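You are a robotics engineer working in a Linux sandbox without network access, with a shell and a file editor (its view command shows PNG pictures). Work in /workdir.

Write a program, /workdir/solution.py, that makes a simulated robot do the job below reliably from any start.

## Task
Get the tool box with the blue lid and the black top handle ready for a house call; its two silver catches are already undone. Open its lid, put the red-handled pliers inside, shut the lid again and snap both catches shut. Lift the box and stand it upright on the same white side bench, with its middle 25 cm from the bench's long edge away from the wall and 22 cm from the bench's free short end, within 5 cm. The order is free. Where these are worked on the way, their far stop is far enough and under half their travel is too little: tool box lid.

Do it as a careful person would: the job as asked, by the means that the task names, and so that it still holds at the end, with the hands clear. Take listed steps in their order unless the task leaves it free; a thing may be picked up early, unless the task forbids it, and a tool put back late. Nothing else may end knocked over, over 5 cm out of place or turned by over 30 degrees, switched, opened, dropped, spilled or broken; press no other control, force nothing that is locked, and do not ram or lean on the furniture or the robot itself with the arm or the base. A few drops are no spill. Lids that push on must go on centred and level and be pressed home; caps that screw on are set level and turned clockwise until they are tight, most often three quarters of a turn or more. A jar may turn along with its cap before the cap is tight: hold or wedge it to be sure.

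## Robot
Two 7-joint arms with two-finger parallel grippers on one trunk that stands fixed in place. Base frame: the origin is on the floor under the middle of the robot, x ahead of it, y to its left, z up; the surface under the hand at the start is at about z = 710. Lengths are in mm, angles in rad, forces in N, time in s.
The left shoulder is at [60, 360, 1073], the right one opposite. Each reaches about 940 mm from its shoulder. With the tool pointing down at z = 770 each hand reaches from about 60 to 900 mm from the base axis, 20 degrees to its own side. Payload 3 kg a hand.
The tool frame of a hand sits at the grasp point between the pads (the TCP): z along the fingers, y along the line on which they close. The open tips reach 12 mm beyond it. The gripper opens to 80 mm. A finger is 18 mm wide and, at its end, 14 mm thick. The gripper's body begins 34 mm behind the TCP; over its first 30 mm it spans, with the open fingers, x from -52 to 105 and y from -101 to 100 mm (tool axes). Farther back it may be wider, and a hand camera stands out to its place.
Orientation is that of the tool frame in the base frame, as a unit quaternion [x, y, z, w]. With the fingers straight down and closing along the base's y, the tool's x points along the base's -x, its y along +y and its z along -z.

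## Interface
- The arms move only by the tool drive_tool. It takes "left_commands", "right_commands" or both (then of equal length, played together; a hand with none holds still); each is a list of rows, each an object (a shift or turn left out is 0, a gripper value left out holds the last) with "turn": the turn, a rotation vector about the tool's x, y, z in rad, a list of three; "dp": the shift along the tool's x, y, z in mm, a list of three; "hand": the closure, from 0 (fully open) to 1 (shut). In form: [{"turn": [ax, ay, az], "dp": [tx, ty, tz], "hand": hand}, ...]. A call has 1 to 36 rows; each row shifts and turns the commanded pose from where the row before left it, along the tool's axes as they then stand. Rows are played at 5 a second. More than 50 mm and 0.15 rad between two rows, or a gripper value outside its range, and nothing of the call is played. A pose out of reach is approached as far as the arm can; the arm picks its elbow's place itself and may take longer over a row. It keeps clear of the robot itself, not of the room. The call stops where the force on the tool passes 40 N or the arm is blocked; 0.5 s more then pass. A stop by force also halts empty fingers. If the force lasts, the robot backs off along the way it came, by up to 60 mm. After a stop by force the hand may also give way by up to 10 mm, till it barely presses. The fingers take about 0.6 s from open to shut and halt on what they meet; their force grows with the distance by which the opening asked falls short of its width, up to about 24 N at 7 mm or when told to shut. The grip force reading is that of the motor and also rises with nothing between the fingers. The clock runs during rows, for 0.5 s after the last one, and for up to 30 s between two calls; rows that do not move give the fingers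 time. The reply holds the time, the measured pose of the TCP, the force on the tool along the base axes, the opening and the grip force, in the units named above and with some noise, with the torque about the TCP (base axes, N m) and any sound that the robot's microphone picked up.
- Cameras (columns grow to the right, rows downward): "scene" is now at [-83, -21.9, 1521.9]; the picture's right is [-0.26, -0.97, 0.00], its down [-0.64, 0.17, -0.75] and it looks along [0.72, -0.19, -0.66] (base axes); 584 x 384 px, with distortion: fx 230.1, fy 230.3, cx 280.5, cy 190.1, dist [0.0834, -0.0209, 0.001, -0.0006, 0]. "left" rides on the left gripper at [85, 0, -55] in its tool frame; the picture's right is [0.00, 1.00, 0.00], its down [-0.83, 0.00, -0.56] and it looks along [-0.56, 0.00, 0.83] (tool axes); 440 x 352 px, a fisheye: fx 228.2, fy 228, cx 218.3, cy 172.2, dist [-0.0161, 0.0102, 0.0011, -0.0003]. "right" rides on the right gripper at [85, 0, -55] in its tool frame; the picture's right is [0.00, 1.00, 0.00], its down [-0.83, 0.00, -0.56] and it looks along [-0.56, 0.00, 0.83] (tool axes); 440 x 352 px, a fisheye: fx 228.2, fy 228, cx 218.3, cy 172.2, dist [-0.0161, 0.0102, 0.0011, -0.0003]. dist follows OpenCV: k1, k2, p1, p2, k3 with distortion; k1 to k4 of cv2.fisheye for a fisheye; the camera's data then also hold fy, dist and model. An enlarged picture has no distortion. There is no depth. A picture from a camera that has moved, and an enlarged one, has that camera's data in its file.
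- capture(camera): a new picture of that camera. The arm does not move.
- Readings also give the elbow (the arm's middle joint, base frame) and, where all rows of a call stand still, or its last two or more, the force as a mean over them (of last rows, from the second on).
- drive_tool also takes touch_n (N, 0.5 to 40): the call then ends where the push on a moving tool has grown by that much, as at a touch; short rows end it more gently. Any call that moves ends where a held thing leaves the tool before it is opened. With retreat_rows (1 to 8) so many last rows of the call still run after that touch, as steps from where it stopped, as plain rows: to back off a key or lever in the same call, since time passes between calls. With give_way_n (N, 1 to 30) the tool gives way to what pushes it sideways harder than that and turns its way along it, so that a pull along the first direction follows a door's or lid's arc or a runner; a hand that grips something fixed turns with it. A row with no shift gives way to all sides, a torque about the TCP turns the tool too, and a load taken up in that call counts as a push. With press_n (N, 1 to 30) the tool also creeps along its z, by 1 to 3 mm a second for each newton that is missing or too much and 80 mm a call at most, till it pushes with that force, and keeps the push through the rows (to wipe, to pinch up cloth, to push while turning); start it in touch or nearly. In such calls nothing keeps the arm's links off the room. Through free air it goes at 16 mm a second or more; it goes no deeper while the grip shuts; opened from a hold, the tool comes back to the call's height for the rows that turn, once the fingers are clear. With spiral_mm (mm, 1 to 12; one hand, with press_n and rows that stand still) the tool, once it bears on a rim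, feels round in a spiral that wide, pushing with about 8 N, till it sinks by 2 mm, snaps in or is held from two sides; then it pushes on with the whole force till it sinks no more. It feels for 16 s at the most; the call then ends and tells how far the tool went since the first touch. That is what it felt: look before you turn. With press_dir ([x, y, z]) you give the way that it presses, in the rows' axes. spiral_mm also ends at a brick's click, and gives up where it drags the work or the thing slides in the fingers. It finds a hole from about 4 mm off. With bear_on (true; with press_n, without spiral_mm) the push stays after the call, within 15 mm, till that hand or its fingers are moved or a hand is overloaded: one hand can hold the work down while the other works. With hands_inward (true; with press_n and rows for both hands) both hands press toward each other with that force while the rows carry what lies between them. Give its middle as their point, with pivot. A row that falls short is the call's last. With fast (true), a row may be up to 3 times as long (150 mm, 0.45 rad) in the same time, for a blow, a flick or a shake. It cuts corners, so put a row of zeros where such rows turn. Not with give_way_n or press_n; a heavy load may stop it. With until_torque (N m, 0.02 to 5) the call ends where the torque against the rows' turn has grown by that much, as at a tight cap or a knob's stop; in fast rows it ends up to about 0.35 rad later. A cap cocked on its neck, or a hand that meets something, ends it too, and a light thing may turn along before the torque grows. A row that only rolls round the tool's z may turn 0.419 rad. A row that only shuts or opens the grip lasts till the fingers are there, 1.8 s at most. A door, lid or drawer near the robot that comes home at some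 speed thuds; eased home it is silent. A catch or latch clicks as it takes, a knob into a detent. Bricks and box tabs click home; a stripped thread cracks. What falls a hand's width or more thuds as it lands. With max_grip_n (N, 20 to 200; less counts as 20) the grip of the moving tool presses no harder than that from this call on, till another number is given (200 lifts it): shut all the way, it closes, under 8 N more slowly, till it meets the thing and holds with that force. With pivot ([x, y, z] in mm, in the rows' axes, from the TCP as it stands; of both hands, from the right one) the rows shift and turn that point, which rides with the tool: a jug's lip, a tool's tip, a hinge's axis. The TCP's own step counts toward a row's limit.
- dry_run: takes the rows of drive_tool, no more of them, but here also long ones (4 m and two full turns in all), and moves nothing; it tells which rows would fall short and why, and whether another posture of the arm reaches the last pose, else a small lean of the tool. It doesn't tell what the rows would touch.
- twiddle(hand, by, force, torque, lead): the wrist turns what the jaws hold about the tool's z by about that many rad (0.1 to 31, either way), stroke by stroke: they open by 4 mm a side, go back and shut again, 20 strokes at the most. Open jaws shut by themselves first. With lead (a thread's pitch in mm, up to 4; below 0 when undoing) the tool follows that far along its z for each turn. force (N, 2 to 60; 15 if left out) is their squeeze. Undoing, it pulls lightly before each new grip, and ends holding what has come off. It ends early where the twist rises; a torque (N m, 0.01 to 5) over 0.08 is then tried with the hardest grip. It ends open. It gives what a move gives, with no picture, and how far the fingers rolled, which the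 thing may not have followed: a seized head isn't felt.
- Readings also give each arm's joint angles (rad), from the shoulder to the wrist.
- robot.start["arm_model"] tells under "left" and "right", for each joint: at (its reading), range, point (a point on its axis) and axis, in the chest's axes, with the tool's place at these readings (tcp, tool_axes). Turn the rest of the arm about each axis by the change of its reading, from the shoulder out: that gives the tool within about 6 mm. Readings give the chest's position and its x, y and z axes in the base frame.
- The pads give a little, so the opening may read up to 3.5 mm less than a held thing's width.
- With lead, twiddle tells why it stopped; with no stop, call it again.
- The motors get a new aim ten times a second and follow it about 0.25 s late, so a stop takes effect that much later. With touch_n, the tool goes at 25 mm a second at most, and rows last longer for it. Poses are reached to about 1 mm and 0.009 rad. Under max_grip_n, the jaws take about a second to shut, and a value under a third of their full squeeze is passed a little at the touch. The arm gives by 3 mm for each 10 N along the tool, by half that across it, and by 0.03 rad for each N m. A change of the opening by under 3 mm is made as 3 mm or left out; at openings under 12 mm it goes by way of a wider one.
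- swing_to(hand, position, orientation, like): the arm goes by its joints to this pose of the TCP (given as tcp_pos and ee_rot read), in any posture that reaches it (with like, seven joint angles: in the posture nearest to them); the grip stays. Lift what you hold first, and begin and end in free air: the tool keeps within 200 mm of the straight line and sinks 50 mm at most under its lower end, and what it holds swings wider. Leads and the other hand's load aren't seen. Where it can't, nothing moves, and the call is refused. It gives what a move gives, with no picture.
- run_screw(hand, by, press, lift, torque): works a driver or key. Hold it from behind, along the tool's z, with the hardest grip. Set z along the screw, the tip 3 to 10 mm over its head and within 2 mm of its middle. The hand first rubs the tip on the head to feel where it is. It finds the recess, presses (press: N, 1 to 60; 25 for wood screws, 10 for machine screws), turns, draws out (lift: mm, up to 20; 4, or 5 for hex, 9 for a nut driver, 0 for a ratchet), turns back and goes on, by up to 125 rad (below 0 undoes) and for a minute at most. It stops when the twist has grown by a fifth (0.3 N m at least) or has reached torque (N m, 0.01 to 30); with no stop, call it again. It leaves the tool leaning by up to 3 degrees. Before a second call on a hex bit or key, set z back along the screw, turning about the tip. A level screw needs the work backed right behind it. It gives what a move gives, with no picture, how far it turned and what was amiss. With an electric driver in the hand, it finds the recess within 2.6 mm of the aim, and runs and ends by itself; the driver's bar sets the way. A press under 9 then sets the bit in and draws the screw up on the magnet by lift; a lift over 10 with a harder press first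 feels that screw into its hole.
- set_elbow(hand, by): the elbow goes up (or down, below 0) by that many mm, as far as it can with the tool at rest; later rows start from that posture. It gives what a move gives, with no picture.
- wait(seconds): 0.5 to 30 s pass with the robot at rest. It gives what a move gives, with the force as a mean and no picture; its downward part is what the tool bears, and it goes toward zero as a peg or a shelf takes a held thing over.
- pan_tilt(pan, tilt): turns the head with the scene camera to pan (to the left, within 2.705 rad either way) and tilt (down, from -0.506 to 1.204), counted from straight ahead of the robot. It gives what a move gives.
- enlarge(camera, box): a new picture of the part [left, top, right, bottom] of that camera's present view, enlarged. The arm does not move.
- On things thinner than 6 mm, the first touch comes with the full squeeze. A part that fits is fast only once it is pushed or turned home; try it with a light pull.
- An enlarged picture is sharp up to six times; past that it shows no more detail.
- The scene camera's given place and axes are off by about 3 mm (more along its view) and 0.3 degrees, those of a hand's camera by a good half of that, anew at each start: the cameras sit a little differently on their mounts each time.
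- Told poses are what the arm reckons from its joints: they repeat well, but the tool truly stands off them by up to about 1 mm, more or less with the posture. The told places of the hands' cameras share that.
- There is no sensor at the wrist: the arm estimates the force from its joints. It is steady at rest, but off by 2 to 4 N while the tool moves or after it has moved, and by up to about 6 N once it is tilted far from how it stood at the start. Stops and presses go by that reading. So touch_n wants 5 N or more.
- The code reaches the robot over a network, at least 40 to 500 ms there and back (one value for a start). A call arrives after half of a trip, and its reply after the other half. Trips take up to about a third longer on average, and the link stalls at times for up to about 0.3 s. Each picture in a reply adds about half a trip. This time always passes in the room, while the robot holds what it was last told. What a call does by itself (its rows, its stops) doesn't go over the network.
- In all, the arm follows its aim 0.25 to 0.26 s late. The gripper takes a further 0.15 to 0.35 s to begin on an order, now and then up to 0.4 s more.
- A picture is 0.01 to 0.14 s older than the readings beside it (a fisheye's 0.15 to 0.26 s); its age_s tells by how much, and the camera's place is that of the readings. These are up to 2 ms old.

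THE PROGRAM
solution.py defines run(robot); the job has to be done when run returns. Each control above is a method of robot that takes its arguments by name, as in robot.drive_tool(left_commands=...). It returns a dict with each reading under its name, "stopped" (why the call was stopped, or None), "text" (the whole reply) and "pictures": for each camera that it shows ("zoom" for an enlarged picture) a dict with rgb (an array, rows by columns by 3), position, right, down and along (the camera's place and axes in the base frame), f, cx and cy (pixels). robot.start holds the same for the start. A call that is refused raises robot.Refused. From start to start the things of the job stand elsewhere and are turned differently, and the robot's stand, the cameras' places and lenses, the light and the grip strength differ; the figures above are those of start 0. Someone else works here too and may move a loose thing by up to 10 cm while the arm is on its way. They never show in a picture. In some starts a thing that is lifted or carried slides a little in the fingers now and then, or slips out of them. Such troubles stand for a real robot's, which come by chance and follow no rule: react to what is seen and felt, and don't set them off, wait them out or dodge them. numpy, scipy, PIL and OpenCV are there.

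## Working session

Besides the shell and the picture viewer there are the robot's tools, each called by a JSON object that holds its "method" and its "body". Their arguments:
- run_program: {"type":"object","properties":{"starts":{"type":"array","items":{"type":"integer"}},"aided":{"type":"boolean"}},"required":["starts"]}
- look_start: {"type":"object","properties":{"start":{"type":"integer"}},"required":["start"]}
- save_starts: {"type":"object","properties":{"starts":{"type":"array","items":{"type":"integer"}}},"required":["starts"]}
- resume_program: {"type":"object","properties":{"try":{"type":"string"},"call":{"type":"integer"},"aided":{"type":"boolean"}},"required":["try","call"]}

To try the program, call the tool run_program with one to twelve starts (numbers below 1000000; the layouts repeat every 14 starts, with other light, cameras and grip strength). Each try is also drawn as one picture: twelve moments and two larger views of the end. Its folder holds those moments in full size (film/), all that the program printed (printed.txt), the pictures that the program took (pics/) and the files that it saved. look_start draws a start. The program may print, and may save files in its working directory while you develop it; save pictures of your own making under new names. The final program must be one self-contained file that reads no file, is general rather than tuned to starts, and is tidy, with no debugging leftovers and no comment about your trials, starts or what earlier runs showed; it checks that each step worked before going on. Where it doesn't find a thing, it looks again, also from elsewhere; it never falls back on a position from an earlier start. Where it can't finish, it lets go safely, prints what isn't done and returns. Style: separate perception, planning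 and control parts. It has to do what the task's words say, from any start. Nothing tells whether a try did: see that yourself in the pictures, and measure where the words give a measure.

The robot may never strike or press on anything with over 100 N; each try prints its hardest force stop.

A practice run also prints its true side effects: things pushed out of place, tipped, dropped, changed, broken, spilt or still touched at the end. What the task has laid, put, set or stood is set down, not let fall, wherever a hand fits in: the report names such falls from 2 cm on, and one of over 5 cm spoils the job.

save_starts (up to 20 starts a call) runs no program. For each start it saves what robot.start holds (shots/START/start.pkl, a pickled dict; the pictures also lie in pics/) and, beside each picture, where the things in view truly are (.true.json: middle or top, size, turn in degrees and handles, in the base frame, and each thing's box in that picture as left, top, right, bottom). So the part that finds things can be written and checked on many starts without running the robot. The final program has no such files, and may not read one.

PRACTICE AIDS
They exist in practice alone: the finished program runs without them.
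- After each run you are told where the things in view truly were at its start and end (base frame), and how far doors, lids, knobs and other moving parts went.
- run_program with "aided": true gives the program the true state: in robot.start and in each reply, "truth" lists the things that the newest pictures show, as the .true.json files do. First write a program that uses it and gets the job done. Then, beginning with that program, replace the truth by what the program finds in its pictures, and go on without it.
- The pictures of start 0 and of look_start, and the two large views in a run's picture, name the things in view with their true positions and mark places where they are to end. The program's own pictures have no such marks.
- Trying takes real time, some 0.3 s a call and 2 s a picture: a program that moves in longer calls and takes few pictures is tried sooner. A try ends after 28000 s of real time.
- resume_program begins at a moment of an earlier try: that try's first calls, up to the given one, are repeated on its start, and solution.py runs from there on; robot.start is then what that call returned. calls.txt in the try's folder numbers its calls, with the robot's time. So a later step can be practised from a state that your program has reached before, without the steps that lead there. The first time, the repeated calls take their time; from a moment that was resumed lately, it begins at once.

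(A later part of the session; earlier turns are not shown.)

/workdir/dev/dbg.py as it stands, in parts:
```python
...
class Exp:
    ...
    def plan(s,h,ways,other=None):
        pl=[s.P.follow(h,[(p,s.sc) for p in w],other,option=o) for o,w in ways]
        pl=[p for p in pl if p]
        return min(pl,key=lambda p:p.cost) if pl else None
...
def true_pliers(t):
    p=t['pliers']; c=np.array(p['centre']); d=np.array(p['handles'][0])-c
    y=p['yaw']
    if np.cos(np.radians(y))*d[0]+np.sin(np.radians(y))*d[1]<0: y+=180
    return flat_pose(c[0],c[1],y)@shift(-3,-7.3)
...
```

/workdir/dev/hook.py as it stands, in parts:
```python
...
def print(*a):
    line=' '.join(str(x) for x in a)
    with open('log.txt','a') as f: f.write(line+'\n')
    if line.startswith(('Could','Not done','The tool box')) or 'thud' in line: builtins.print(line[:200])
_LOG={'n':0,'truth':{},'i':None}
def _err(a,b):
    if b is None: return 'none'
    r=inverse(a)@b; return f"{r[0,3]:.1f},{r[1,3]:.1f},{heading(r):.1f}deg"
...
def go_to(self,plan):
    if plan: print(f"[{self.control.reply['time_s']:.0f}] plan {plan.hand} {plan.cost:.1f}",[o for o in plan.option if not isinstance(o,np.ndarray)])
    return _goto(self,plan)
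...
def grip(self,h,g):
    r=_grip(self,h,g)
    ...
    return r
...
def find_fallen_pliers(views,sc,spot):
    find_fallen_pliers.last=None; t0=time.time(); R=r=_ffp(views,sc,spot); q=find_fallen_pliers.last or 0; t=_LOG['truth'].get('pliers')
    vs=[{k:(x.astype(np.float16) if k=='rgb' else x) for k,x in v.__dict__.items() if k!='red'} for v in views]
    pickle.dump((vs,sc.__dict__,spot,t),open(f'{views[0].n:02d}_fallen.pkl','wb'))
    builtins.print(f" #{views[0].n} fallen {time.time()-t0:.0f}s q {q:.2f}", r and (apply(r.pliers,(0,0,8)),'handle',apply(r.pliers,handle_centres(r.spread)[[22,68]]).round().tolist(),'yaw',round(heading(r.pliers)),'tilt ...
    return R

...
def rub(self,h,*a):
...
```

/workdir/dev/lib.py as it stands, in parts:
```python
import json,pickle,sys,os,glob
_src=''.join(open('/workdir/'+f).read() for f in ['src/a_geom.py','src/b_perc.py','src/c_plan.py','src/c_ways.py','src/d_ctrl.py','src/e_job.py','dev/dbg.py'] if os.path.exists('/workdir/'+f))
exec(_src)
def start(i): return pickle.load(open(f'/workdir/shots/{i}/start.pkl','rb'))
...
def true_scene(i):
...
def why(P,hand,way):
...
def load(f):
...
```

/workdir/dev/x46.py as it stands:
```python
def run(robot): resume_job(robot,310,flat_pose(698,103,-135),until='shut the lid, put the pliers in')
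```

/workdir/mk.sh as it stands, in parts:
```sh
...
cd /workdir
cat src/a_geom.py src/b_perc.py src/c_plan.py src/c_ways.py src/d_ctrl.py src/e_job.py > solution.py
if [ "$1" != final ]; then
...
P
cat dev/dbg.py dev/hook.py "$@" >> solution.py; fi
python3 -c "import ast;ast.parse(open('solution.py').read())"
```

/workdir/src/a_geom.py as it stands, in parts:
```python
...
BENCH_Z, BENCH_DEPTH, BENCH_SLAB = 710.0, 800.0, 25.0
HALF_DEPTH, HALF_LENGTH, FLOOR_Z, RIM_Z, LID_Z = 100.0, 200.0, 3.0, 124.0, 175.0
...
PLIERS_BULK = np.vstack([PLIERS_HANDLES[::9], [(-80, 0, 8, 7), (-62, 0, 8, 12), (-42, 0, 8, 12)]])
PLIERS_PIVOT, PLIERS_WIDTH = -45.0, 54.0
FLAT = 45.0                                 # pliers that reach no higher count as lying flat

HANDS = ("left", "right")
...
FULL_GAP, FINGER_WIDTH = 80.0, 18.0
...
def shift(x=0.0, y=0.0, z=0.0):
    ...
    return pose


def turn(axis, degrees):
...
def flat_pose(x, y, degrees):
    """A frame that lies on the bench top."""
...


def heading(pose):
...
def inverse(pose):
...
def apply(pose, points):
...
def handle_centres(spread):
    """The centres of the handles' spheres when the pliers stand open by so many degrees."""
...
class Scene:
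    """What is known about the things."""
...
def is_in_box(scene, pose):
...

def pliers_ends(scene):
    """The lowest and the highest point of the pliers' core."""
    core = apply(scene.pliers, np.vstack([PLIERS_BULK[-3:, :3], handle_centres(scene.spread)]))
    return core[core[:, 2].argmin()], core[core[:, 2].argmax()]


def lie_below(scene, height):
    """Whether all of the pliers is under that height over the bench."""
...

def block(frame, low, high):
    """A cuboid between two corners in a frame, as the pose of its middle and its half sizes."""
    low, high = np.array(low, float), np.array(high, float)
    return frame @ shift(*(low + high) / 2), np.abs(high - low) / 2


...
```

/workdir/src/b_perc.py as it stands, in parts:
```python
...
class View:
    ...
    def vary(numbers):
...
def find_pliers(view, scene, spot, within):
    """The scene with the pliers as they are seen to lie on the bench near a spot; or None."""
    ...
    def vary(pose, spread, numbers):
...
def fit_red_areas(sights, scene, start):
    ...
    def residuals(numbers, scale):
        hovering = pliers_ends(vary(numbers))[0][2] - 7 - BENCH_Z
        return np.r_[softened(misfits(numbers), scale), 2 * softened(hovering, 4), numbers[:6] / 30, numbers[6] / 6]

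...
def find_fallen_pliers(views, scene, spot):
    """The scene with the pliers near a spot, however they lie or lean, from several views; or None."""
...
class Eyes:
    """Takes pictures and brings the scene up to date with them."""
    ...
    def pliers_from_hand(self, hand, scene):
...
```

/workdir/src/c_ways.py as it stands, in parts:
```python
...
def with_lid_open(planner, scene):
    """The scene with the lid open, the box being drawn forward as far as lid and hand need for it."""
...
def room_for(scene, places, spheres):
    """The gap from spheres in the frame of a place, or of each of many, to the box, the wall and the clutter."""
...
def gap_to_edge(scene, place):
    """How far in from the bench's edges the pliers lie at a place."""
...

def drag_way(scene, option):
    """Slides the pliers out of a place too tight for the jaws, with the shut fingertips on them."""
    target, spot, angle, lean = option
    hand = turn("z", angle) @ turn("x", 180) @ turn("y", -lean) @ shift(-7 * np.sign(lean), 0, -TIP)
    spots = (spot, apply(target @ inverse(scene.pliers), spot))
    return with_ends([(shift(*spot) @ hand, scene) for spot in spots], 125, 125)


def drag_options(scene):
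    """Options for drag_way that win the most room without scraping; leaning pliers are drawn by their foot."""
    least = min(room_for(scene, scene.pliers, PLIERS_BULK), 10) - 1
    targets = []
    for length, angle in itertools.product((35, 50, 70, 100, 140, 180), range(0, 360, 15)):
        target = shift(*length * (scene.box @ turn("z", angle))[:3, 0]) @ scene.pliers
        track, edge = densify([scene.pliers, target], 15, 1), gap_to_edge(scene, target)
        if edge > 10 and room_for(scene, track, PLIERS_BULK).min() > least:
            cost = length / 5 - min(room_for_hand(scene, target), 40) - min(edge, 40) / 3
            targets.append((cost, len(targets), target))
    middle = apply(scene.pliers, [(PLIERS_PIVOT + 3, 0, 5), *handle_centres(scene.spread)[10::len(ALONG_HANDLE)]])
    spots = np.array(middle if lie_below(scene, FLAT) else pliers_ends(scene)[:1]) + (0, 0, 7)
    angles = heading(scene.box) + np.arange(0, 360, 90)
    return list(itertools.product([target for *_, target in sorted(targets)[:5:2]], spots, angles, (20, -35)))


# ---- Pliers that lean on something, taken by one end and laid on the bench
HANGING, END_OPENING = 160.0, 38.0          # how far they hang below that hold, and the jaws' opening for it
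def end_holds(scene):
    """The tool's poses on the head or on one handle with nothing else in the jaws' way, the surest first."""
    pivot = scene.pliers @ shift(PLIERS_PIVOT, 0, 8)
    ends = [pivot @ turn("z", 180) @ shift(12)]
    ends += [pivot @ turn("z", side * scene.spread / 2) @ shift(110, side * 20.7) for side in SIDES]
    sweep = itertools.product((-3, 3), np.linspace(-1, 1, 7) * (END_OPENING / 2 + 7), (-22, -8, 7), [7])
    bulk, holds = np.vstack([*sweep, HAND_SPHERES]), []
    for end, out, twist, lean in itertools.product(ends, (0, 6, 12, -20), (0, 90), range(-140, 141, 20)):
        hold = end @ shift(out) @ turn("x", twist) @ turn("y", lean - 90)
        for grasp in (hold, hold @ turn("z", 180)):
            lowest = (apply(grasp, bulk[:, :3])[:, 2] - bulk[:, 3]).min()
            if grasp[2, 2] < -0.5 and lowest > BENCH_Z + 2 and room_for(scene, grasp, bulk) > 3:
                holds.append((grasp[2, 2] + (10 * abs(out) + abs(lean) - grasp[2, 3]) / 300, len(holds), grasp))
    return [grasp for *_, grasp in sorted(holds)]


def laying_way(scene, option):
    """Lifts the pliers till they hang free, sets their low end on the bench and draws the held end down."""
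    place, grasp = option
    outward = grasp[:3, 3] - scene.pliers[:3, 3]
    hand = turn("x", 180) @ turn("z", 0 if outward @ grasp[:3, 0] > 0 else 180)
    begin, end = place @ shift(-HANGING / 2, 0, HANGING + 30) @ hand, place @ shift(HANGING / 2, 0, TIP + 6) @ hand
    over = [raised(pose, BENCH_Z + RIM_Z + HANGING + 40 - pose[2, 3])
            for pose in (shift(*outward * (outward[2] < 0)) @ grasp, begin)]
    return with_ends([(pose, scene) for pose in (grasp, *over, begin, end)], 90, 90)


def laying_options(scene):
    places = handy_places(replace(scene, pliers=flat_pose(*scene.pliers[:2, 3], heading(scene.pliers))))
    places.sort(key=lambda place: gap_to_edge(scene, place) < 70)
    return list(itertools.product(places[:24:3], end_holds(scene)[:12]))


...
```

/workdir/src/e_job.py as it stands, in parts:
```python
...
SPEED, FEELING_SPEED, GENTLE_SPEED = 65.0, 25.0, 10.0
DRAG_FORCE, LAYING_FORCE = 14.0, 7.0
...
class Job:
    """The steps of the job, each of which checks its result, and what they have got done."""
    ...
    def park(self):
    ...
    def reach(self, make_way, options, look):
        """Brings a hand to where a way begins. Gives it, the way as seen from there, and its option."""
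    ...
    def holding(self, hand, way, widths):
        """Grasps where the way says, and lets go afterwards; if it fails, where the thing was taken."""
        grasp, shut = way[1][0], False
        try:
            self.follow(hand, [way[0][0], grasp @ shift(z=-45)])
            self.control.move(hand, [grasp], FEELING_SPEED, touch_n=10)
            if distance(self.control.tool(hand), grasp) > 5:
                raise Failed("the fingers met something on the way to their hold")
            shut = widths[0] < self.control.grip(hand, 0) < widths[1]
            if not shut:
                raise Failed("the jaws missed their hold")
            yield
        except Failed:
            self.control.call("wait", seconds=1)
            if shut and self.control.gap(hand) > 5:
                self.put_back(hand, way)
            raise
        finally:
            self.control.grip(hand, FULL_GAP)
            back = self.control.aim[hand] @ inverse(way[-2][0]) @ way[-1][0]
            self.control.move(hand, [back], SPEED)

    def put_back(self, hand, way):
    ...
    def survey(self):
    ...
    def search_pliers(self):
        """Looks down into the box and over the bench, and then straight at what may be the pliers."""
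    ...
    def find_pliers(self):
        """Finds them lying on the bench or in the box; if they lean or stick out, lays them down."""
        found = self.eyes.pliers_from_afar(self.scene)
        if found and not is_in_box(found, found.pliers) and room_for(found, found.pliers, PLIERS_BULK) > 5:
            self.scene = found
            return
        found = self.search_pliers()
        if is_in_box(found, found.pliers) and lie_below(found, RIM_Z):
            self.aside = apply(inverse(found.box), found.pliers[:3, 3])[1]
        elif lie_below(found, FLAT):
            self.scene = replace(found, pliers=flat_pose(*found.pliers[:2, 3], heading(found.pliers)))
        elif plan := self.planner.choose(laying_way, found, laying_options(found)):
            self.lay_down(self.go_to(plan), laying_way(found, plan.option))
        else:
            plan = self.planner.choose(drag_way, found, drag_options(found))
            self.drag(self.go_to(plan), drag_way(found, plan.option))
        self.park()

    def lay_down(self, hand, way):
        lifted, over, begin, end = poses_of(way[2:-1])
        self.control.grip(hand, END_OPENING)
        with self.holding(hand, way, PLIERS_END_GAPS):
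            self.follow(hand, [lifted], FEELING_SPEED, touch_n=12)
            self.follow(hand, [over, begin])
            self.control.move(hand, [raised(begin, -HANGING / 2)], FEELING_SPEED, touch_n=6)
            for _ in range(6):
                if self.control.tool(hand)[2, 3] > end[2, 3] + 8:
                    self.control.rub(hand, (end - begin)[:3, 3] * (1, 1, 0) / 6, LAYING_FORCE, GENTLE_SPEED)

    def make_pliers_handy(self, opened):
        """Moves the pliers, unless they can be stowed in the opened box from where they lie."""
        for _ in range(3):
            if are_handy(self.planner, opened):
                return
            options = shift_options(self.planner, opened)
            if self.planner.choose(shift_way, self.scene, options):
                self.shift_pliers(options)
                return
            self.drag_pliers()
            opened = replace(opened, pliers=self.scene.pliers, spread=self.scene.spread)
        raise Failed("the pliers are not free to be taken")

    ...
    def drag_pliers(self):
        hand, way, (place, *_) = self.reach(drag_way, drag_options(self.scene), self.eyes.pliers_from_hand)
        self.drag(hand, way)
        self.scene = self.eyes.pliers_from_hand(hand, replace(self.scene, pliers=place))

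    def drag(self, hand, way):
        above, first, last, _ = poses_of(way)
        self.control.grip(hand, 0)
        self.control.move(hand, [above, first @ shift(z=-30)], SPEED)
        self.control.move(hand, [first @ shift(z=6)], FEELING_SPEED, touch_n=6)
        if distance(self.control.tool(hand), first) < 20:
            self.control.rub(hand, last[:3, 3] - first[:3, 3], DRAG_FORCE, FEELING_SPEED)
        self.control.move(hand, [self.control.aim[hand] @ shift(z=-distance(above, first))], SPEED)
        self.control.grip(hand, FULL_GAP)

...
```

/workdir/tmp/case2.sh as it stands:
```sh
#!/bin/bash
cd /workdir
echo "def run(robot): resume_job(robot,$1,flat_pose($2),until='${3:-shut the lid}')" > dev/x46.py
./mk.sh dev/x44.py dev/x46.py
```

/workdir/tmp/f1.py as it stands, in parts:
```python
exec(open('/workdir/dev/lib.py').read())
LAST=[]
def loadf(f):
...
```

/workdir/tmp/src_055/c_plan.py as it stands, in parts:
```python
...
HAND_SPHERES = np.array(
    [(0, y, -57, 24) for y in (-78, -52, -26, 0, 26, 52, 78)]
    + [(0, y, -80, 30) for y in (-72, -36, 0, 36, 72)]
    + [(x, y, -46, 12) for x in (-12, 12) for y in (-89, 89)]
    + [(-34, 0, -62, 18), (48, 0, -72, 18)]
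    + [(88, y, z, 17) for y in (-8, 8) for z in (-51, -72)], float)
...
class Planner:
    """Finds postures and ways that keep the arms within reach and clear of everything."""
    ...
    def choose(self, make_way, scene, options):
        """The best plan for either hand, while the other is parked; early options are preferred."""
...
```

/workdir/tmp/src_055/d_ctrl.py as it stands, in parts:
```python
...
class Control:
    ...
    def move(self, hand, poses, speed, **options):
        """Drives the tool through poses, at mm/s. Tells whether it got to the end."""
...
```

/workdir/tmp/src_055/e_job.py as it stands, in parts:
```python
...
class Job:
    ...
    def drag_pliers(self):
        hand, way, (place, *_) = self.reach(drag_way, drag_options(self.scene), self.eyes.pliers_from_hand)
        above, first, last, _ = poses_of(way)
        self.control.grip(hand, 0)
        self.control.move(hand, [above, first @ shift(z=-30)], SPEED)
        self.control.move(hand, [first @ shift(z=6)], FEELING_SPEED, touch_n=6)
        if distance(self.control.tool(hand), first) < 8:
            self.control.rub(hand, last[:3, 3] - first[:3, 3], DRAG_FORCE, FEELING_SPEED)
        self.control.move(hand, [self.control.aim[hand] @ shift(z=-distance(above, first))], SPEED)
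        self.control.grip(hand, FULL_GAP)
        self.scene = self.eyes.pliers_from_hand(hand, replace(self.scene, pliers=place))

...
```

```bash
cd /workdir; for r in 071 072; do echo == $r; cut -c1-200 runs/${r}_start310/log.txt | grep -v "none None" | tail -13; done; cat > tmp/f5.py <<'E'
exec(open('/workdir/tmp/f1.py').read().split("if __name__")[0])
for f in sys.argv[1:]:
    P=Planner(start(int(f.split('start')[1][:3])))
    vs,sc,spot,t=loadf(f); r=find_fallen_pliers(vs,sc,spot); t0=time.time(); o=drag_options(r); pl=P.choose(drag_way,r,o)
    B=inverse(r.box)
    print(f[5:],len(o),f'{time.time()-t0:.0f}s',pl and (pl.hand,round(pl.cost,1),apply(B,pl.option[1]),pl.option[2:],(B@pl.option[0]-B@r.pliers)[:3,3]), 'ends',apply(B,pliers_ends(r)),room_for(r,r.pliers,PLIERS_BULK))
    for op in o[:8]: print(op[2:],[why(P,h,drag_way(r,op))[:90] for h in HANDS])
E
python3 tmp/f5.py runs/071_start310/{08,28}_fallen.pkl
```

```text
== 071
 #12 scene box [0.97, 0.82] dz 4.3 lid 104.6 prior -8.6,3.9,0.3deg fit -4.0,-0.9,0.3deg true lid 105.0
 #14 scene pliers [0.65, 0.59] 17.5,62.9,-39.2deg at [98.1 -2.2] 37 spread -5
[167] plan left 0.3 [34, 60]
[183] plan right 0.4 [34, 0]
Could not find the pliers: neither arm can get there
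 #22 scene box [0.99, 0.83] dz 4.3 lid 104.7 prior -8.6,4.0,0.3deg fit -4.0,-0.8,0.3deg true lid 105.0
 #24 scene pliers [0.65, 0.59] 17.5,62.9,-39.2deg at [98.1 -2.3] 37 spread -5
[225] plan left 0.3 [34, 60]
[241] plan right 0.4 [34, 0]
[267] plan left 0.5 [np.float64(44.72134487181802), -35]
  gap 0.0 gf 19.5
  [290] drive_tool ['stopped in row 8 (left hand): the force on the tool changed by as much as was asked; the commanded pose now li'] {'l': 0.0, 'r': 80.0}
  rub from [597.1 -41.7 741.2] to [ 563.4 -172.9  724.6] F [3.8, 12.4, 10.8] gap 0.0
== 072
 #2 scene box [1.0, 0.85] dz 4.3 lid 104.7 prior -8.6,4.8,0.2deg fit -3.6,-0.2,0.1deg true lid 105.0
[118] plan left 0.3 [34, 60]
[135] plan right 0.3 [34, 0]
[162] plan left 0.2 []
  gap 13.3 gf 27.1
  [199] drive_tool ['stopped in row 9 (left hand): the force on the tool changed by as much as was asked; the commanded pose now li'] {'l': 13.3, 'r': 80.0}
  rub from [585.7 -22.  861.4] to [569.  -43.1 848.8] F [0.0, 2.3, -0.2] gap 13.1
  rub from [569.  -43.1 848.8] to [552.8 -63.7 833.6] F [1.5, 2.8, 0.6] gap 13.1
  rub from [552.8 -63.7 833.6] to [535.8 -84.9 818.3] F [0.5, 0.7, 0.0] gap 13.0
  rub from [535.8 -84.9 818.3] to [ 519.1 -105.7  802.9] F [1.4, -0.1, 0.6] gap 12.9
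  rub from [ 519.1 -105.7  802.9] to [ 502.9 -126.8  782.9] F [-1.3, 0.9, 0.4] gap 12.9
  rub from [ 502.9 -126.8  782.9] to [ 486.  -148.2  752.8] F [-0.4, 1.6, -1.1] gap 12.9
 #21 scene pliers [0.97, 0.37] -2.1,-0.3,-6.3deg at [260.4  54.1] 14 spread 11
071_start310/08_fallen.pkl 24 1s None ends [[138.4  42.4   6.9]
 [128.5 -86.8 104.6]] 10.226948174379618
(np.float64(-135.29058243106948), 20) ['seg 1/4 arrived True M [0.21, 61.26, -2.62] box sph 26:-3 room sph 32:58 q [ 0.6  0.8  0. ', 'seg 1/4 arrived True M [0.36, 61.18, -2.37] box sph 26:-2 room sph 34:59 q [ 0.1  0.8  0.4']
(np.float64(-135.29058243106948), -35) ['seg 1/4 arrived True M [0.51, 48.29, 0.79] box sph 29:1 room sph 30:93 q [ 0.9  1.2 -0.9  ', 'no posture']
(np.float64(-45.29058243106948), 20) ['seg 1/4 arrived True M [0.1, 47.6, -4.17] box sph 15:-4 room sph 32:88 q [ 1.   1.2 -0.7  ', 'seg 1/4 arrived True M [0.35, 47.93, -4.46] box sph 15:-4 room sph 5:70 q [-0.4  1.4  1.2 ']
(np.float64(-45.29058243106948), -35) ['seg 1/4 arrived True M [0.33, 27.11, -13.1] box sph 15:-13 room sph 30:93 q [ 0.3  0.8  0.', 'seg 1/4 arrived True M [0.95, 27.49, -14.05] box sph 15:-14 room sph 30:93 q [ 0.8  0.8 -0']
(np.float64(44.70941756893052), 20) ['seg 1/4 arrived True M [0.86, 42.26, -7.17] box sph 20:-7 room sph 34:88 q [ 0.4  0.9  0.2', 'seg 1/4 arrived True M [0.45, 42.23, -7.24] box sph 14:-7 room sph 32:88 q [ 0.   1.3  1. ']
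(np.float64(44.70941756893052), -35) ['seg 1/4 arrived True M [0.54, 46.57, -17.04] box sph 32:-17 room sph 30:41 q [ 1.4  1.2 -0', 'seg 1/4 arrived True M [0.3, 46.37, -17.29] box sph 32:-17 room sph 30:42 q [ 0.1  1.   0.']
(np.float64(134.70941756893052), 20) ['seg 1/4 arrived True M [0.42, 47.61, -4.16] box sph 19:-4 room sph 32:88 q [ 0.1  0.8  0.4', 'seg 1/4 arrived True M [0.31, 47.83, -4.78] box sph 19:-5 room sph 34:88 q [ 0.8  0.7 -0.2']
(np.float64(134.70941756893052), -35) ['no posture', 'seg 1/4 arrived True M [0.36, 27.68, -13.65] box sph 19:-14 room sph 5:64 q [-0.4  1.4  1.']
071_start310/28_fallen.pkl 24 0s ('left', np.float64(0.5), array([178.8,  32.8,  13.8]), (np.float64(44.72134487181802), -35), array([121.2,  70. ,   0. ])) ends [[178.8  32.8   6.8]
 [128.2 -88.  102.8]] 8.819890159379181
(np.float64(-135.27865512818198), 20) ['ok', 'ok']
(np.float64(-135.27865512818198), -35) ['seg 1/4 arrived True M [0.37, 23.18, -14.61] box sph 20:-15 room sph 30:93 q [-0.3  1.4  1', 'no posture']
(np.float64(-45.27865512818198), 20) ['seg 1/4 arrived True M [0.44, 70.19, -7.23] box sph 14:-7 room sph 34:88 q [ 0.1  1.3  1. ', 'seg 1/4 arrived True M [1.01, 70.84, -7.07] box sph 14:-7 room sph 32:88 q [ 0.3  0.7  0.2']
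(np.float64(-45.27865512818198), -35) ['seg 1/4 arrived True M [0.25, 50.18, -21.44] box sph 14:-21 room sph 30:93 q [ 0.5  0.7  0', 'seg 1/4 arrived True M [0.87, 72.61, 1.49] box sph 26:1 room sph 2:103 q [ 1.1  0.7 -0.4  ']
(np.float64(44.72134487181802), 20) ['seg 1/4 arrived True M [0.92, 40.74, -1.88] box sph 31:-2 room sph 34:88 q [ 0.6  0.8 -0.1', 'seg 1/4 arrived True M [0.55, 41.22, -1.87] box sph 31:-2 room sph 34:88 q [-0.1  1.2  1. ']
(np.float64(44.72134487181802), -35) ['ok', 'ok']
(np.float64(134.72134487181802), 20) ['seg 1/4 arrived True M [0.37, 70.2, -7.22] box sph 20:-7 room sph 32:88 q [ 0.2  0.7  0.3 ', 'seg 1/4 arrived True M [0.74, 65.8, -7.23] box sph 20:-7 room sph 2:66 q [ 1.3  0.8 -0.7  ']
(np.float64(134.72134487181802), -35) ['no posture', 'seg 1/4 arrived True M [0.43, 50.47, -20.86] box sph 20:-21 room sph 5:50 q [-0.5  1.3  1.']
```

```bash
cd /workdir; python3 - <<'P'
p='src/c_ways.py'; s=open(p).read()
s=s.replace("(0, 6, 12, -20), (0, 90), range(-140, 141, 20))","(0, 6, 12, -20), (0, 90, 30, -30), range(-140, 141, 20))")
s=s.replace("(10 * abs(out) + abs(lean) - grasp[2, 3]) / 300","(10 * abs(out) + abs(lean) + twist % 90 - grasp[2, 3]) / 300")
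open(p,'w').write(s)
p='src/e_job.py'; s=open(p).read()
a=s.index('            for _ in range(6):\n                if self.control.tool'); b=s.index('    def make_pliers_handy')
s=s[:a]+'''            self.control.rub(hand, (end - begin)[:3, 3] * (1, 1, 0), LAYING_FORCE, GENTLE_SPEED / 2)
            self.control.move(hand, [end], GENTLE_SPEED, touch_n=10)

'''+s[b:]
open(p,'w').write(s)
P
python3 tmp/f4.py runs/071_start310/{08,28}_fallen.pkl runs/064*/32_fallen.pkl
cat > tmp/f6.py <<'E'
exec(open('/workdir/dev/lib.py').read())
rng=np.random.default_rng(int(sys.argv[1])); ok=n=0
for i in range(int(sys.argv[1]),14,2):
    P=Planner(start(i)); sc=replace(true_scene(i),free_length=510)
    sc=with_lid_open(P,sc)
    for k in range(8):
        while True:
            inside=k<4; up=k%2; side=rng.choice([0,0,90,-90]); tilt=rng.uniform(52 if inside else 25,72); az=rng.uniform(-70,70); spread=rng.choice([0,0,12,25])
            W=sc.box@turn('z',side); half=(100,200) if side==0 else (200,100)
            if apply(inverse(sc.bench),apply(W,(half[0]+100,0,0)))[:2].min()<0: continue
            F=W@shift(half[0],rng.uniform(-1,1)*(half[1]-40))@turn('z',0 if inside else 180)
            pose=turn('z',az)@turn('y',-tilt)@turn('z',180*up)@turn('x',rng.uniform(-15,15))
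            core=np.vstack([PLIERS_BULK[-3:,:3],handle_centres(spread)[::3]]); pose=shift(z=7-apply(pose,core)[:,2].min())@pose
            for d in range(-100,60,2):
                s=replace(sc,pliers=F@shift(d)@pose,spread=spread)
                g=room_for(s,s.pliers,np.column_stack([core,np.full(len(core),7)]))
                if g<1: break
            if d>-100 and g<1 and gap_to_edge(s,s.pliers)>0 and not (inside and lie_below(s,RIM_Z)): break
        o=laying_options(s); pl=P.choose(laying_way,s,o); n+=1; ok+=bool(pl)
        if not pl: print(i,'inside' if inside else 'outside','head up' if up else 'head down',side,round(tilt),round(az),spread,'holds',len(end_holds(s)),'options',len(o),apply(inverse(s.box),pliers_ends(s)).round().tolist(),flush=True)
print(ok,n)
E
(timeout 560 python3 tmp/f6.py 0 > tmp/o0.txt 2>&1 &  timeout 560 python3 tmp/f6.py 1 > tmp/o1.txt 2>&1; wait); cat tmp/o0.txt tmp/o1.txt
```

```text
071_start310/08_fallen.pkl 64 6s ('left', np.float64(1.3), 'at', array([-37.,  -0.,   8.]), 'close', array([-0. , -0.9, -0.5]), 'along', array([ 0.5,  0.4, -0.8]), 'down', np.float64(-0.9), array([150., 270.,   0.]))
071_start310/28_fallen.pkl 64 7s ('left', np.float64(1.4), 'at', array([-37.,   0.,   8.]), 'close', array([-0. , -0.9, -0.5]), 'along', array([ 0.2, -0.5,  0.9]), 'down', np.float64(-0.79), array([150., 270.,   0.]))
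064_start310/32_fallen.pkl 96 3s ('left', np.float64(0.9), 'at', array([ 44.9, -21. ,   8. ]), 'close', array([0. , 0.9, 0.5]), 'along', array([ 0.2,  0.5, -0.9]), 'down', np.float64(-0.69), array([150., 270.,   0.]))
0 inside head up -90 66 4 0 holds 27 options 96 [[-46.0, -142.0, 7.0], [-21.0, -205.0, 155.0]]
0 outside head up -90 52 -28 0 holds 8 options 64 [[15.0, -291.0, 5.0], [42.0, -197.0, 135.0]]
2 inside head down 90 71 -8 12 holds 74 options 96 [[-60.0, 144.0, 7.0], [-18.0, 191.0, 156.0]]
8 inside head down 90 72 39 0 holds 72 options 96 [[22.0, 149.0, 7.0], [7.0, 200.0, 160.0]]
8 inside head up 0 54 29 25 holds 10 options 80 [[2.0, 113.0, 7.0], [99.0, 114.0, 135.0]]
8 inside head down 90 68 -38 0 holds 120 options 96 [[-7.0, 139.0, 7.0], [46.0, 173.0, 157.0]]
8 inside head up 0 54 -13 12 holds 0 options 0 [[20.0, -115.0, 7.0], [99.0, -168.0, 138.0]]
10 inside head down 90 61 12 25 holds 57 options 96 [[55.0, 109.0, 7.0], [-6.0, 168.0, 144.0]]
10 inside head up 0 56 51 0 holds 5 options 40 [[55.0, -33.0, 7.0], [96.0, 50.0, 140.0]]
12 inside head up 0 59 3 0 holds 19 options 96 [[25.0, -48.0, 5.0], [103.0, -24.0, 146.0]]
12 inside head up -90 61 45 0 holds 0 options 0 [[7.0, -137.0, 7.0], [45.0, -203.0, 150.0]]
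45 56
1 inside head up 90 53 35 12 holds 0 options 0 [[53.0, 142.0, 5.0], [-29.0, 199.0, 133.0]]
3 inside head down 90 66 40 25 holds 84 options 60 [[64.0, 116.0, 7.0], [-8.0, 129.0, 150.0]]
3 inside head up 0 54 50 0 holds 5 options 30 [[22.0, 91.0, 7.0], [97.0, 148.0, 139.0]]
3 outside head up -90 28 46 25 holds 17 options 72 [[41.0, -267.0, 6.0], [-88.0, -207.0, 81.0]]
5 inside head up 90 60 -55 0 holds 0 options 0 [[-41.0, 136.0, 6.0], [11.0, 198.0, 146.0]]
5 inside head up -90 72 -36 0 holds 0 options 0 [[-30.0, -150.0, 5.0], [-41.0, -199.0, 160.0]]
7 outside head up -90 27 -44 12 holds 4 options 32 [[-54.0, -285.0, 7.0], [68.0, -207.0, 79.0]]
9 inside head up 90 58 -51 12 holds 0 options 0 [[42.0, 120.0, 5.0], [84.0, 196.0, 142.0]]
11 inside head down 0 59 52 0 holds 122 options 96 [[33.0, -63.0, 7.0], [98.0, -12.0, 147.0]]
11 inside head down 0 68 40 0 holds 217 options 96 [[40.0, 108.0, 7.0], [71.0, 162.0, 157.0]]
11 inside head up 90 55 -67 12 holds 4 options 32 [[-2.0, 184.0, 7.0], [87.0, 187.0, 142.0]]
11 outside head down 0 70 -21 12 holds 229 options 96 [[172.0, 67.0, 7.0], [139.0, 115.0, 158.0]]
44 56
```

```bash
cd /workdir; python3 - <<'P'
s=open('tmp/f6.py').read()
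s=s.replace("        if not pl: print(","        if not pl: FAILS.append((i,s.__dict__)); print(").replace("ok=n=0","ok=n=0; FAILS=[]")+"pickle.dump(FAILS,open(f'/workdir/tmp/fails{sys.argv[1]}.pkl','wb'))\n"
open('tmp/f6.py','w').write(s)
P
(timeout 560 python3 tmp/f6.py 0 > tmp/o0.txt 2>&1 &  timeout 560 python3 tmp/f6.py 1 > tmp/o1.txt 2>&1; wait)
cat > tmp/f7.py <<'E'
exec(open('/workdir/dev/lib.py').read())
for i,d in pickle.load(open('tmp/fails0.pkl','rb'))+pickle.load(open('tmp/fails1.pkl','rb')):
    s=Scene(**d); P=Planner(start(i)); o=laying_options(s)
    if len(end_holds(s))<15: continue
    print(i,len(end_holds(s)),Counter(' '.join(w.split()[:4]) + (' box' if 'M' in w and float(w.split('M [')[1].split(']')[0].split(',')[2])<2 else ' room' if 'M' in w and float(w.split('M [')[1].split(']')[0].split(',')[1])<12 else '') for op in o[::2] for h in HANDS for w in [why(P,h,laying_way(s,op))]).most_common(4))
E
python3 tmp/f7.py
```

```text
0 27 [('no posture', 88), ('seg 0/7 arrived True box', 8)]
2 74 [('no posture', 96)]
8 72 [('no posture', 96)]
8 120 [('no posture', 96)]
10 57 [('no posture', 96)]
12 19 [('no posture', 64), ('seg 1/7 arrived True box', 16), ('seg 2/7 arrived True box', 8), ('seg 2/7 arrived True', 8)]
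3 84 [('seg 5/7 arrived True box', 44), ('no posture', 5), ('seg 0/7 arrived True box', 5), ('seg 2/7 arrived True', 5)]
3 17 [('no posture', 72)]
11 122 [('no posture', 72), ('seg 1/7 arrived True', 16), ('seg 2/7 arrived True', 8)]
11 217 [('no posture', 88), ('seg 1/7 arrived True', 8)]
11 229 [('no posture', 80), ('seg 0/7 arrived True', 16)]
```

```bash
cd /workdir; python3 - <<'P'
p='src/c_ways.py'; s=open(p).read()
a=s.index('    bulk, holds = np.vstack([*sweep'); b=s.index('def laying_way')
s=s[:a]+'''    bulk, holds = np.vstack([*sweep, HAND_SPHERES[HAND_SPHERES[:, 0] < 40]]), []
    for end, out, twist, lean in itertools.product(ends, (0, 6, 12, -20), (0, 90, 30, -30), range(-140, 141, 20)):
        grasp = end @ shift(out) @ turn("x", twist) @ turn("y", lean - 90)
        lowest = (apply(grasp, bulk[:, :3])[:, 2] - bulk[:, 3]).min()
        if grasp[2, 2] < -0.5 and lowest > BENCH_Z + 2 and room_for(scene, grasp, bulk) > 3:
            doubt = 10 * abs(out) + abs(lean) + twist % 90 - grasp[2, 3] + 300 * grasp[2, 2]
            holds.append((doubt, len(holds), grasp))
    return [grasp @ turn("z", roll) for *_, grasp in sorted(holds)[::1 + len(holds) // 25] for roll in (0, 180)]


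'''+s[b:]
s=s.replace("itertools.product(places[:24:3], end_holds(scene)[:12])","itertools.product(places[:25:5], end_holds(scene))")
open(p,'w').write(s)
P
cat > tmp/f8.py <<'E'
exec(open('/workdir/dev/lib.py').read())
for i,d in pickle.load(open(f'tmp/fails{sys.argv[1]}.pkl','rb')):
    s=Scene(**d); P=Planner(start(i)); t0=time.time(); o=laying_options(s); pl=P.choose(laying_way,s,o)
    print(i,len(o),pl and round(pl.cost,1),f'{time.time()-t0:.0f}s',is_in_box(s,s.pliers), None if pl else bool(P.choose(drag_way,s,drag_options(s))))
E
python3 tmp/f8.py 0 > tmp/o0.txt & python3 tmp/f8.py 1 > tmp/o1.txt; wait; paste tmp/o0.txt tmp/o1.txt;  tmp/case2.sh 310 698,103,-135 "shut the lid, put the pliers in"
```

```text
0 150 3.5 5s True None	1 0 None 0s True False
0 150 None 3s False False	3 114 1.8 4s True None
2 220 1.4 1s True None	3 32 None 1s True False
8 220 None 5s True False	3 96 None 2s False False
8 90 None 2s True False	5 0 None 0s True False
8 230 3.8 3s True None	5 0 None 0s True False
8 0 None 0s True False	7 30 None 1s False False
10 160 None 4s True False	9 0 None 0s True False
10 40 None 1s True False	11 220 0.6 1s True None
12 200 5.5 5s True None	11 230 1.3 1s True None
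12 0 None 0s True False	11 20 None 1s True False
	11 220 4.8 11s False None
```

{"method": "resume_program", "body": {"try": "069_start310", "call": 47, "aided": true}}

```text
start 310: the program ran to its end; ended at 254 s after 62 calls; force stops 0; side effects: none; picture: runs/073_start310/film.png
truly, at the start (base frame, mm): tool box lid middle [699.0, 102.0, 874.0], turned to -0.0 degrees (shut 0.0, open 105.0); pliers middle [390.0, -222.0, 718.0], turned 75.0 degrees; tool box middle [698.0, 102.0, 771.0], turned -45.0 degrees; left tool box catch middle [529.0, 92.0, 796.0], turned to 90.0 degrees (shut 0.0, open 90.0); right tool box catch middle [687.0, -67.0, 796.0], turned to 90.0 degrees (shut 0.0, open 90.0); white side bench top [566.0, -71.0, 710.0], turned -135.0 degrees
truly, at the end (base frame, mm): tool box lid middle [822.0, 225.0, 926.0], turned to 105.0 degrees (shut 0.0, open 105.0); pliers middle [506.0, -105.0, 718.0], turned -41.0 degrees; tool box middle [699.0, 105.0, 771.0], turned -46.0 degrees; left tool box catch middle [530.0, 96.0, 796.0], turned to 90.0 degrees (shut 0.0, open 90.0); right tool box catch middle [686.0, -64.0, 796.0], turned to 90.0 degrees (shut 0.0, open 90.0); white side bench top [566.0, -71.0, 710.0], turned -135.0 degrees
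truly, parts that move: tool box lid turns from 0 (shut) to 105 (open) degrees: -0 at the start, -0 to 105 on the way, 105 at the end; left tool box catch turns from 0 (shut) to 90 (open) degrees: 90 at the start, 90 to 90 on the way, 90 at the end; right tool box catch turns from 0 (shut) to 90 (open) degrees: 90 at the start, 90 to 90 on the way, 90 at the end
[104] find the pliers
 #5 fallen 6s q 1.00 (array([585.5,  30.2, 766.2]), 'handle', [[617.0, 17.0, 745.0], [582.0, -4.0, 745.0]], 'yaw', -59, 'tilt', -38, 'spread', 1, 'top', 822) true [[578.0, 27.0, 760.0], [[602.0, 1.0, 738.0]], 121.0, 147, [706.0, 814.0]]
 #8 fallen 6s q 1.00 (array([584.7,  28.2, 765.4]), 'handle', [[582.0, -6.0, 744.0], [617.0, 15.0, 744.0]], 'yaw', -59, 'tilt', -37, 'spread', 0, 'top', 820) true [[578.0, 27.0, 760.0], [[602.0, 1.0, 738.0]], 121.0, 147, [706.0, 814.0]]
[252] find the pliers
[254] put the pliers in
```

```bash
cd /workdir; python3 - <<'P'
def part(s,a,b): return s[s.index(a):s.index(b)]
p='src/c_ways.py'; s=open(p).read(); old=open('tmp/src_055/c_ways.py').read()
i=old.index('def drag_way'); j=old.index('\n\n\n',old.index('def drag_options'))
s=s.replace(part(s,'def drag_way','# ---- Pliers that lean'),old[i:j]+'\n\n\n')
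open(p,'w').write(s)
p='src/e_job.py'; s=open(p).read()
s=s.replace('''        self.drag(hand, way)
        self.scene = self.eyes.pliers_from_hand(hand, replace(self.scene, pliers=place))

    def drag(self, hand, way):
''','')
s=s.replace('''        self.control.grip(hand, FULL_GAP)

    def open_lid''','''        self.control.grip(hand, FULL_GAP)
        self.scene = self.eyes.pliers_from_hand(hand, replace(self.scene, pliers=place))

    def open_lid''').replace("first) < 20","first) < 8")
s=s.replace(part(s,'        found = self.search_pliers()','        lifted, over, begin'),'''        found = self.search_pliers()
        inside = is_in_box(found, found.pliers)
        leaning = pliers_heights(found)[1] > (RIM_Z if inside else RIM_Z / 3)
        if leaning and (plan := self.planner.choose(laying_way, found, laying_options(found))):
            self.lay_pliers_down(self.go_to(plan), laying_way(found, plan.option))
        elif inside:
            self.aside = apply(inverse(found.box), found.pliers[:3, 3])[1]
        else:
            self.scene = replace(found, pliers=flat_pose(*found.pliers[:2, 3], heading(found.pliers)))
        self.park()

    def lay_pliers_down(self, hand, way):
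''')
open(p,'w').write(s)
p='src/a_geom.py'; s=open(p).read()
s=s.replace(part(s,'def pliers_ends','def block('),'''def pliers_heights(scene):
    """How low and how high over the bench the pliers reach."""
    heights = apply(scene.pliers, np.vstack([PLIERS_BULK[-3:, :3], handle_centres(scene.spread)]))[:, 2] - BENCH_Z
    return heights.min() - 7, heights.max() + 7


''')
s=s.replace("\nFLAT = 45.0                                 # pliers that reach no higher count as lying flat","")
open(p,'w').write(s)
p='src/b_perc.py'; s=open(p).read()
s=s.replace("pliers_ends(vary(numbers))[0][2] - 7 - BENCH_Z","pliers_heights(vary(numbers))[0]")
open(p,'w').write(s)
for p in ('dev/hook.py','tmp/f1.py'):
    s=open(p).read().replace("7+pliers_ends(r)[1][2]","710+pliers_heights(r)[1]"); open(p,'w').write(s)
P
cat > dev/x47.py <<'E'

_afar=Eyes.pliers_from_afar; _n=[0]
def afar(self,sc):
    _n[0]+=1
    return None if _n[0]==1 else _afar(self,sc)
Eyes.pliers_from_afar=afar
def run(robot):
    job=Job(robot); job.survey(); job.find_pliers()
    t=_LOG['truth']; builtins.print('found',_err(true_pliers(t),job.scene.pliers),job.scene.spread)
E
./mk.sh dev/x47.py; diff tmp/src_055/e_job.py src/e_job.py | head -150
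```

```text
6c6
< DRAG_FORCE = 14.0
---
> DRAG_FORCE, LAYING_FORCE = 14.0, 7.0
11c11,12
< PLIERS_GAPS, TAB_FACE_GAPS, ANY_GAP = (PLIERS_WIDTH - 12, PLIERS_WIDTH + 4), (4, 14), (-1, FULL_GAP)
---
> PLIERS_GAPS, PLIERS_END_GAPS = (PLIERS_WIDTH - 12, PLIERS_WIDTH + 4), (5, 32)
> TAB_FACE_GAPS, ANY_GAP = (4, 14), (-1, FULL_GAP)
78c79
<         grasp = way[1][0]
---
>         grasp, shut = way[1][0], False
84c85,86
<             if not widths[0] < self.control.grip(hand, 0) < widths[1]:
---
>             shut = widths[0] < self.control.grip(hand, 0) < widths[1]
>             if not shut:
89c91
<             if 5 < self.control.gap(hand) < FULL_GAP - 3:
---
>             if shut and self.control.gap(hand) > 5:
112a115,138
>     def pliers_from_above(self, point):
>         plan = self.planner.choose(partial(looking_way, point), self.scene, LOOK_OPTIONS)
>         if plan is None:
>             return None
>         hand, views = self.go_to(plan), []
>         for pose in poses_of(looking_way(point, self.scene, plan.option)):
>             self.follow(hand, [pose])
>             views.append(self.eyes.view(hand))
>         return find_fallen_pliers(views, self.scene, point)
> 
>     def search_pliers(self):
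>         """Looks down into the box and over the bench, and then straight at what may be the pliers."""
>         points = [*apply(self.scene.box, [(40, -110, 0), (40, 110, 0)]),
>                   *apply(self.scene.bench, [(250, 180, 0), (250, 550, 0)])]
>         for point in points:
>             for _ in range(3):
>                 found = self.pliers_from_above(point)
>                 if not found:
>                     break
>                 aimed_at, point = point, apply(found.pliers, handle_centres(found.spread)).mean(axis=0)
>                 if np.hypot(*(point - aimed_at)[:2]) < 70:
>                     return found
>         raise Failed("the pliers were not found")
> 
114c140
<         """Looks from the head, and then from above: into the open box and over the bench."""
---
>         """Finds them lying on the bench or in the box; if they lean or stick out, lays them down."""
116,130c142,164
<         if found and is_in_box(found, found.pliers):
<             found = None
<         points = [self.scene.box[:3, 3]] + [apply(self.scene.bench, (250, y, 0)) for y in (200, 550)]
<         while points and not found:
<             point = points.pop(0)
<             plan = self.planner.choose(partial(looking_way, point), self.scene, LOOK_OPTIONS)
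<             if plan:
<                 view = self.eyes.view(self.go_to(plan))
<                 self.aside = pliers_in_box(view, self.scene) if self.scene.lid > LID_STAYS else None
<                 if self.aside is not None:
<                     return
<                 found = find_pliers(view, self.scene, point, 400)
<         if not found:
<             raise Failed("the pliers were not found")
<         self.scene = found
---
>         if found and not is_in_box(found, found.pliers) and room_for(found, found.pliers, PLIERS_BULK) > 5:
>             self.scene = found
>             return
>         found = self.search_pliers()
>         inside = is_in_box(found, found.pliers)
>         leaning = pliers_heights(found)[1] > (RIM_Z if inside else RIM_Z / 3)
>         if leaning and (plan := self.planner.choose(laying_way, found, laying_options(found))):
>             self.lay_pliers_down(self.go_to(plan), laying_way(found, plan.option))
>         elif inside:
>             self.aside = apply(inverse(found.box), found.pliers[:3, 3])[1]
>         else:
>             self.scene = replace(found, pliers=flat_pose(*found.pliers[:2, 3], heading(found.pliers)))
>         self.park()
> 
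>     def lay_pliers_down(self, hand, way):
>         lifted, over, begin, end = poses_of(way[2:-1])
>         self.control.grip(hand, END_OPENING)
>         with self.holding(hand, way, PLIERS_END_GAPS):
>             self.follow(hand, [lifted], FEELING_SPEED, touch_n=12)
>             self.follow(hand, [over, begin])
>             self.control.move(hand, [raised(begin, -HANGING / 2)], FEELING_SPEED, touch_n=6)
>             self.control.rub(hand, (end - begin)[:3, 3] * (1, 1, 0), LAYING_FORCE, GENTLE_SPEED / 2)
>             self.control.move(hand, [end], GENTLE_SPEED, touch_n=10)
208a243,245
>             if distance(self.control.tool(hand), way[-2][0]) > 8:
>                 self.aside = None
>                 raise Failed("something is in the lid's way")
```

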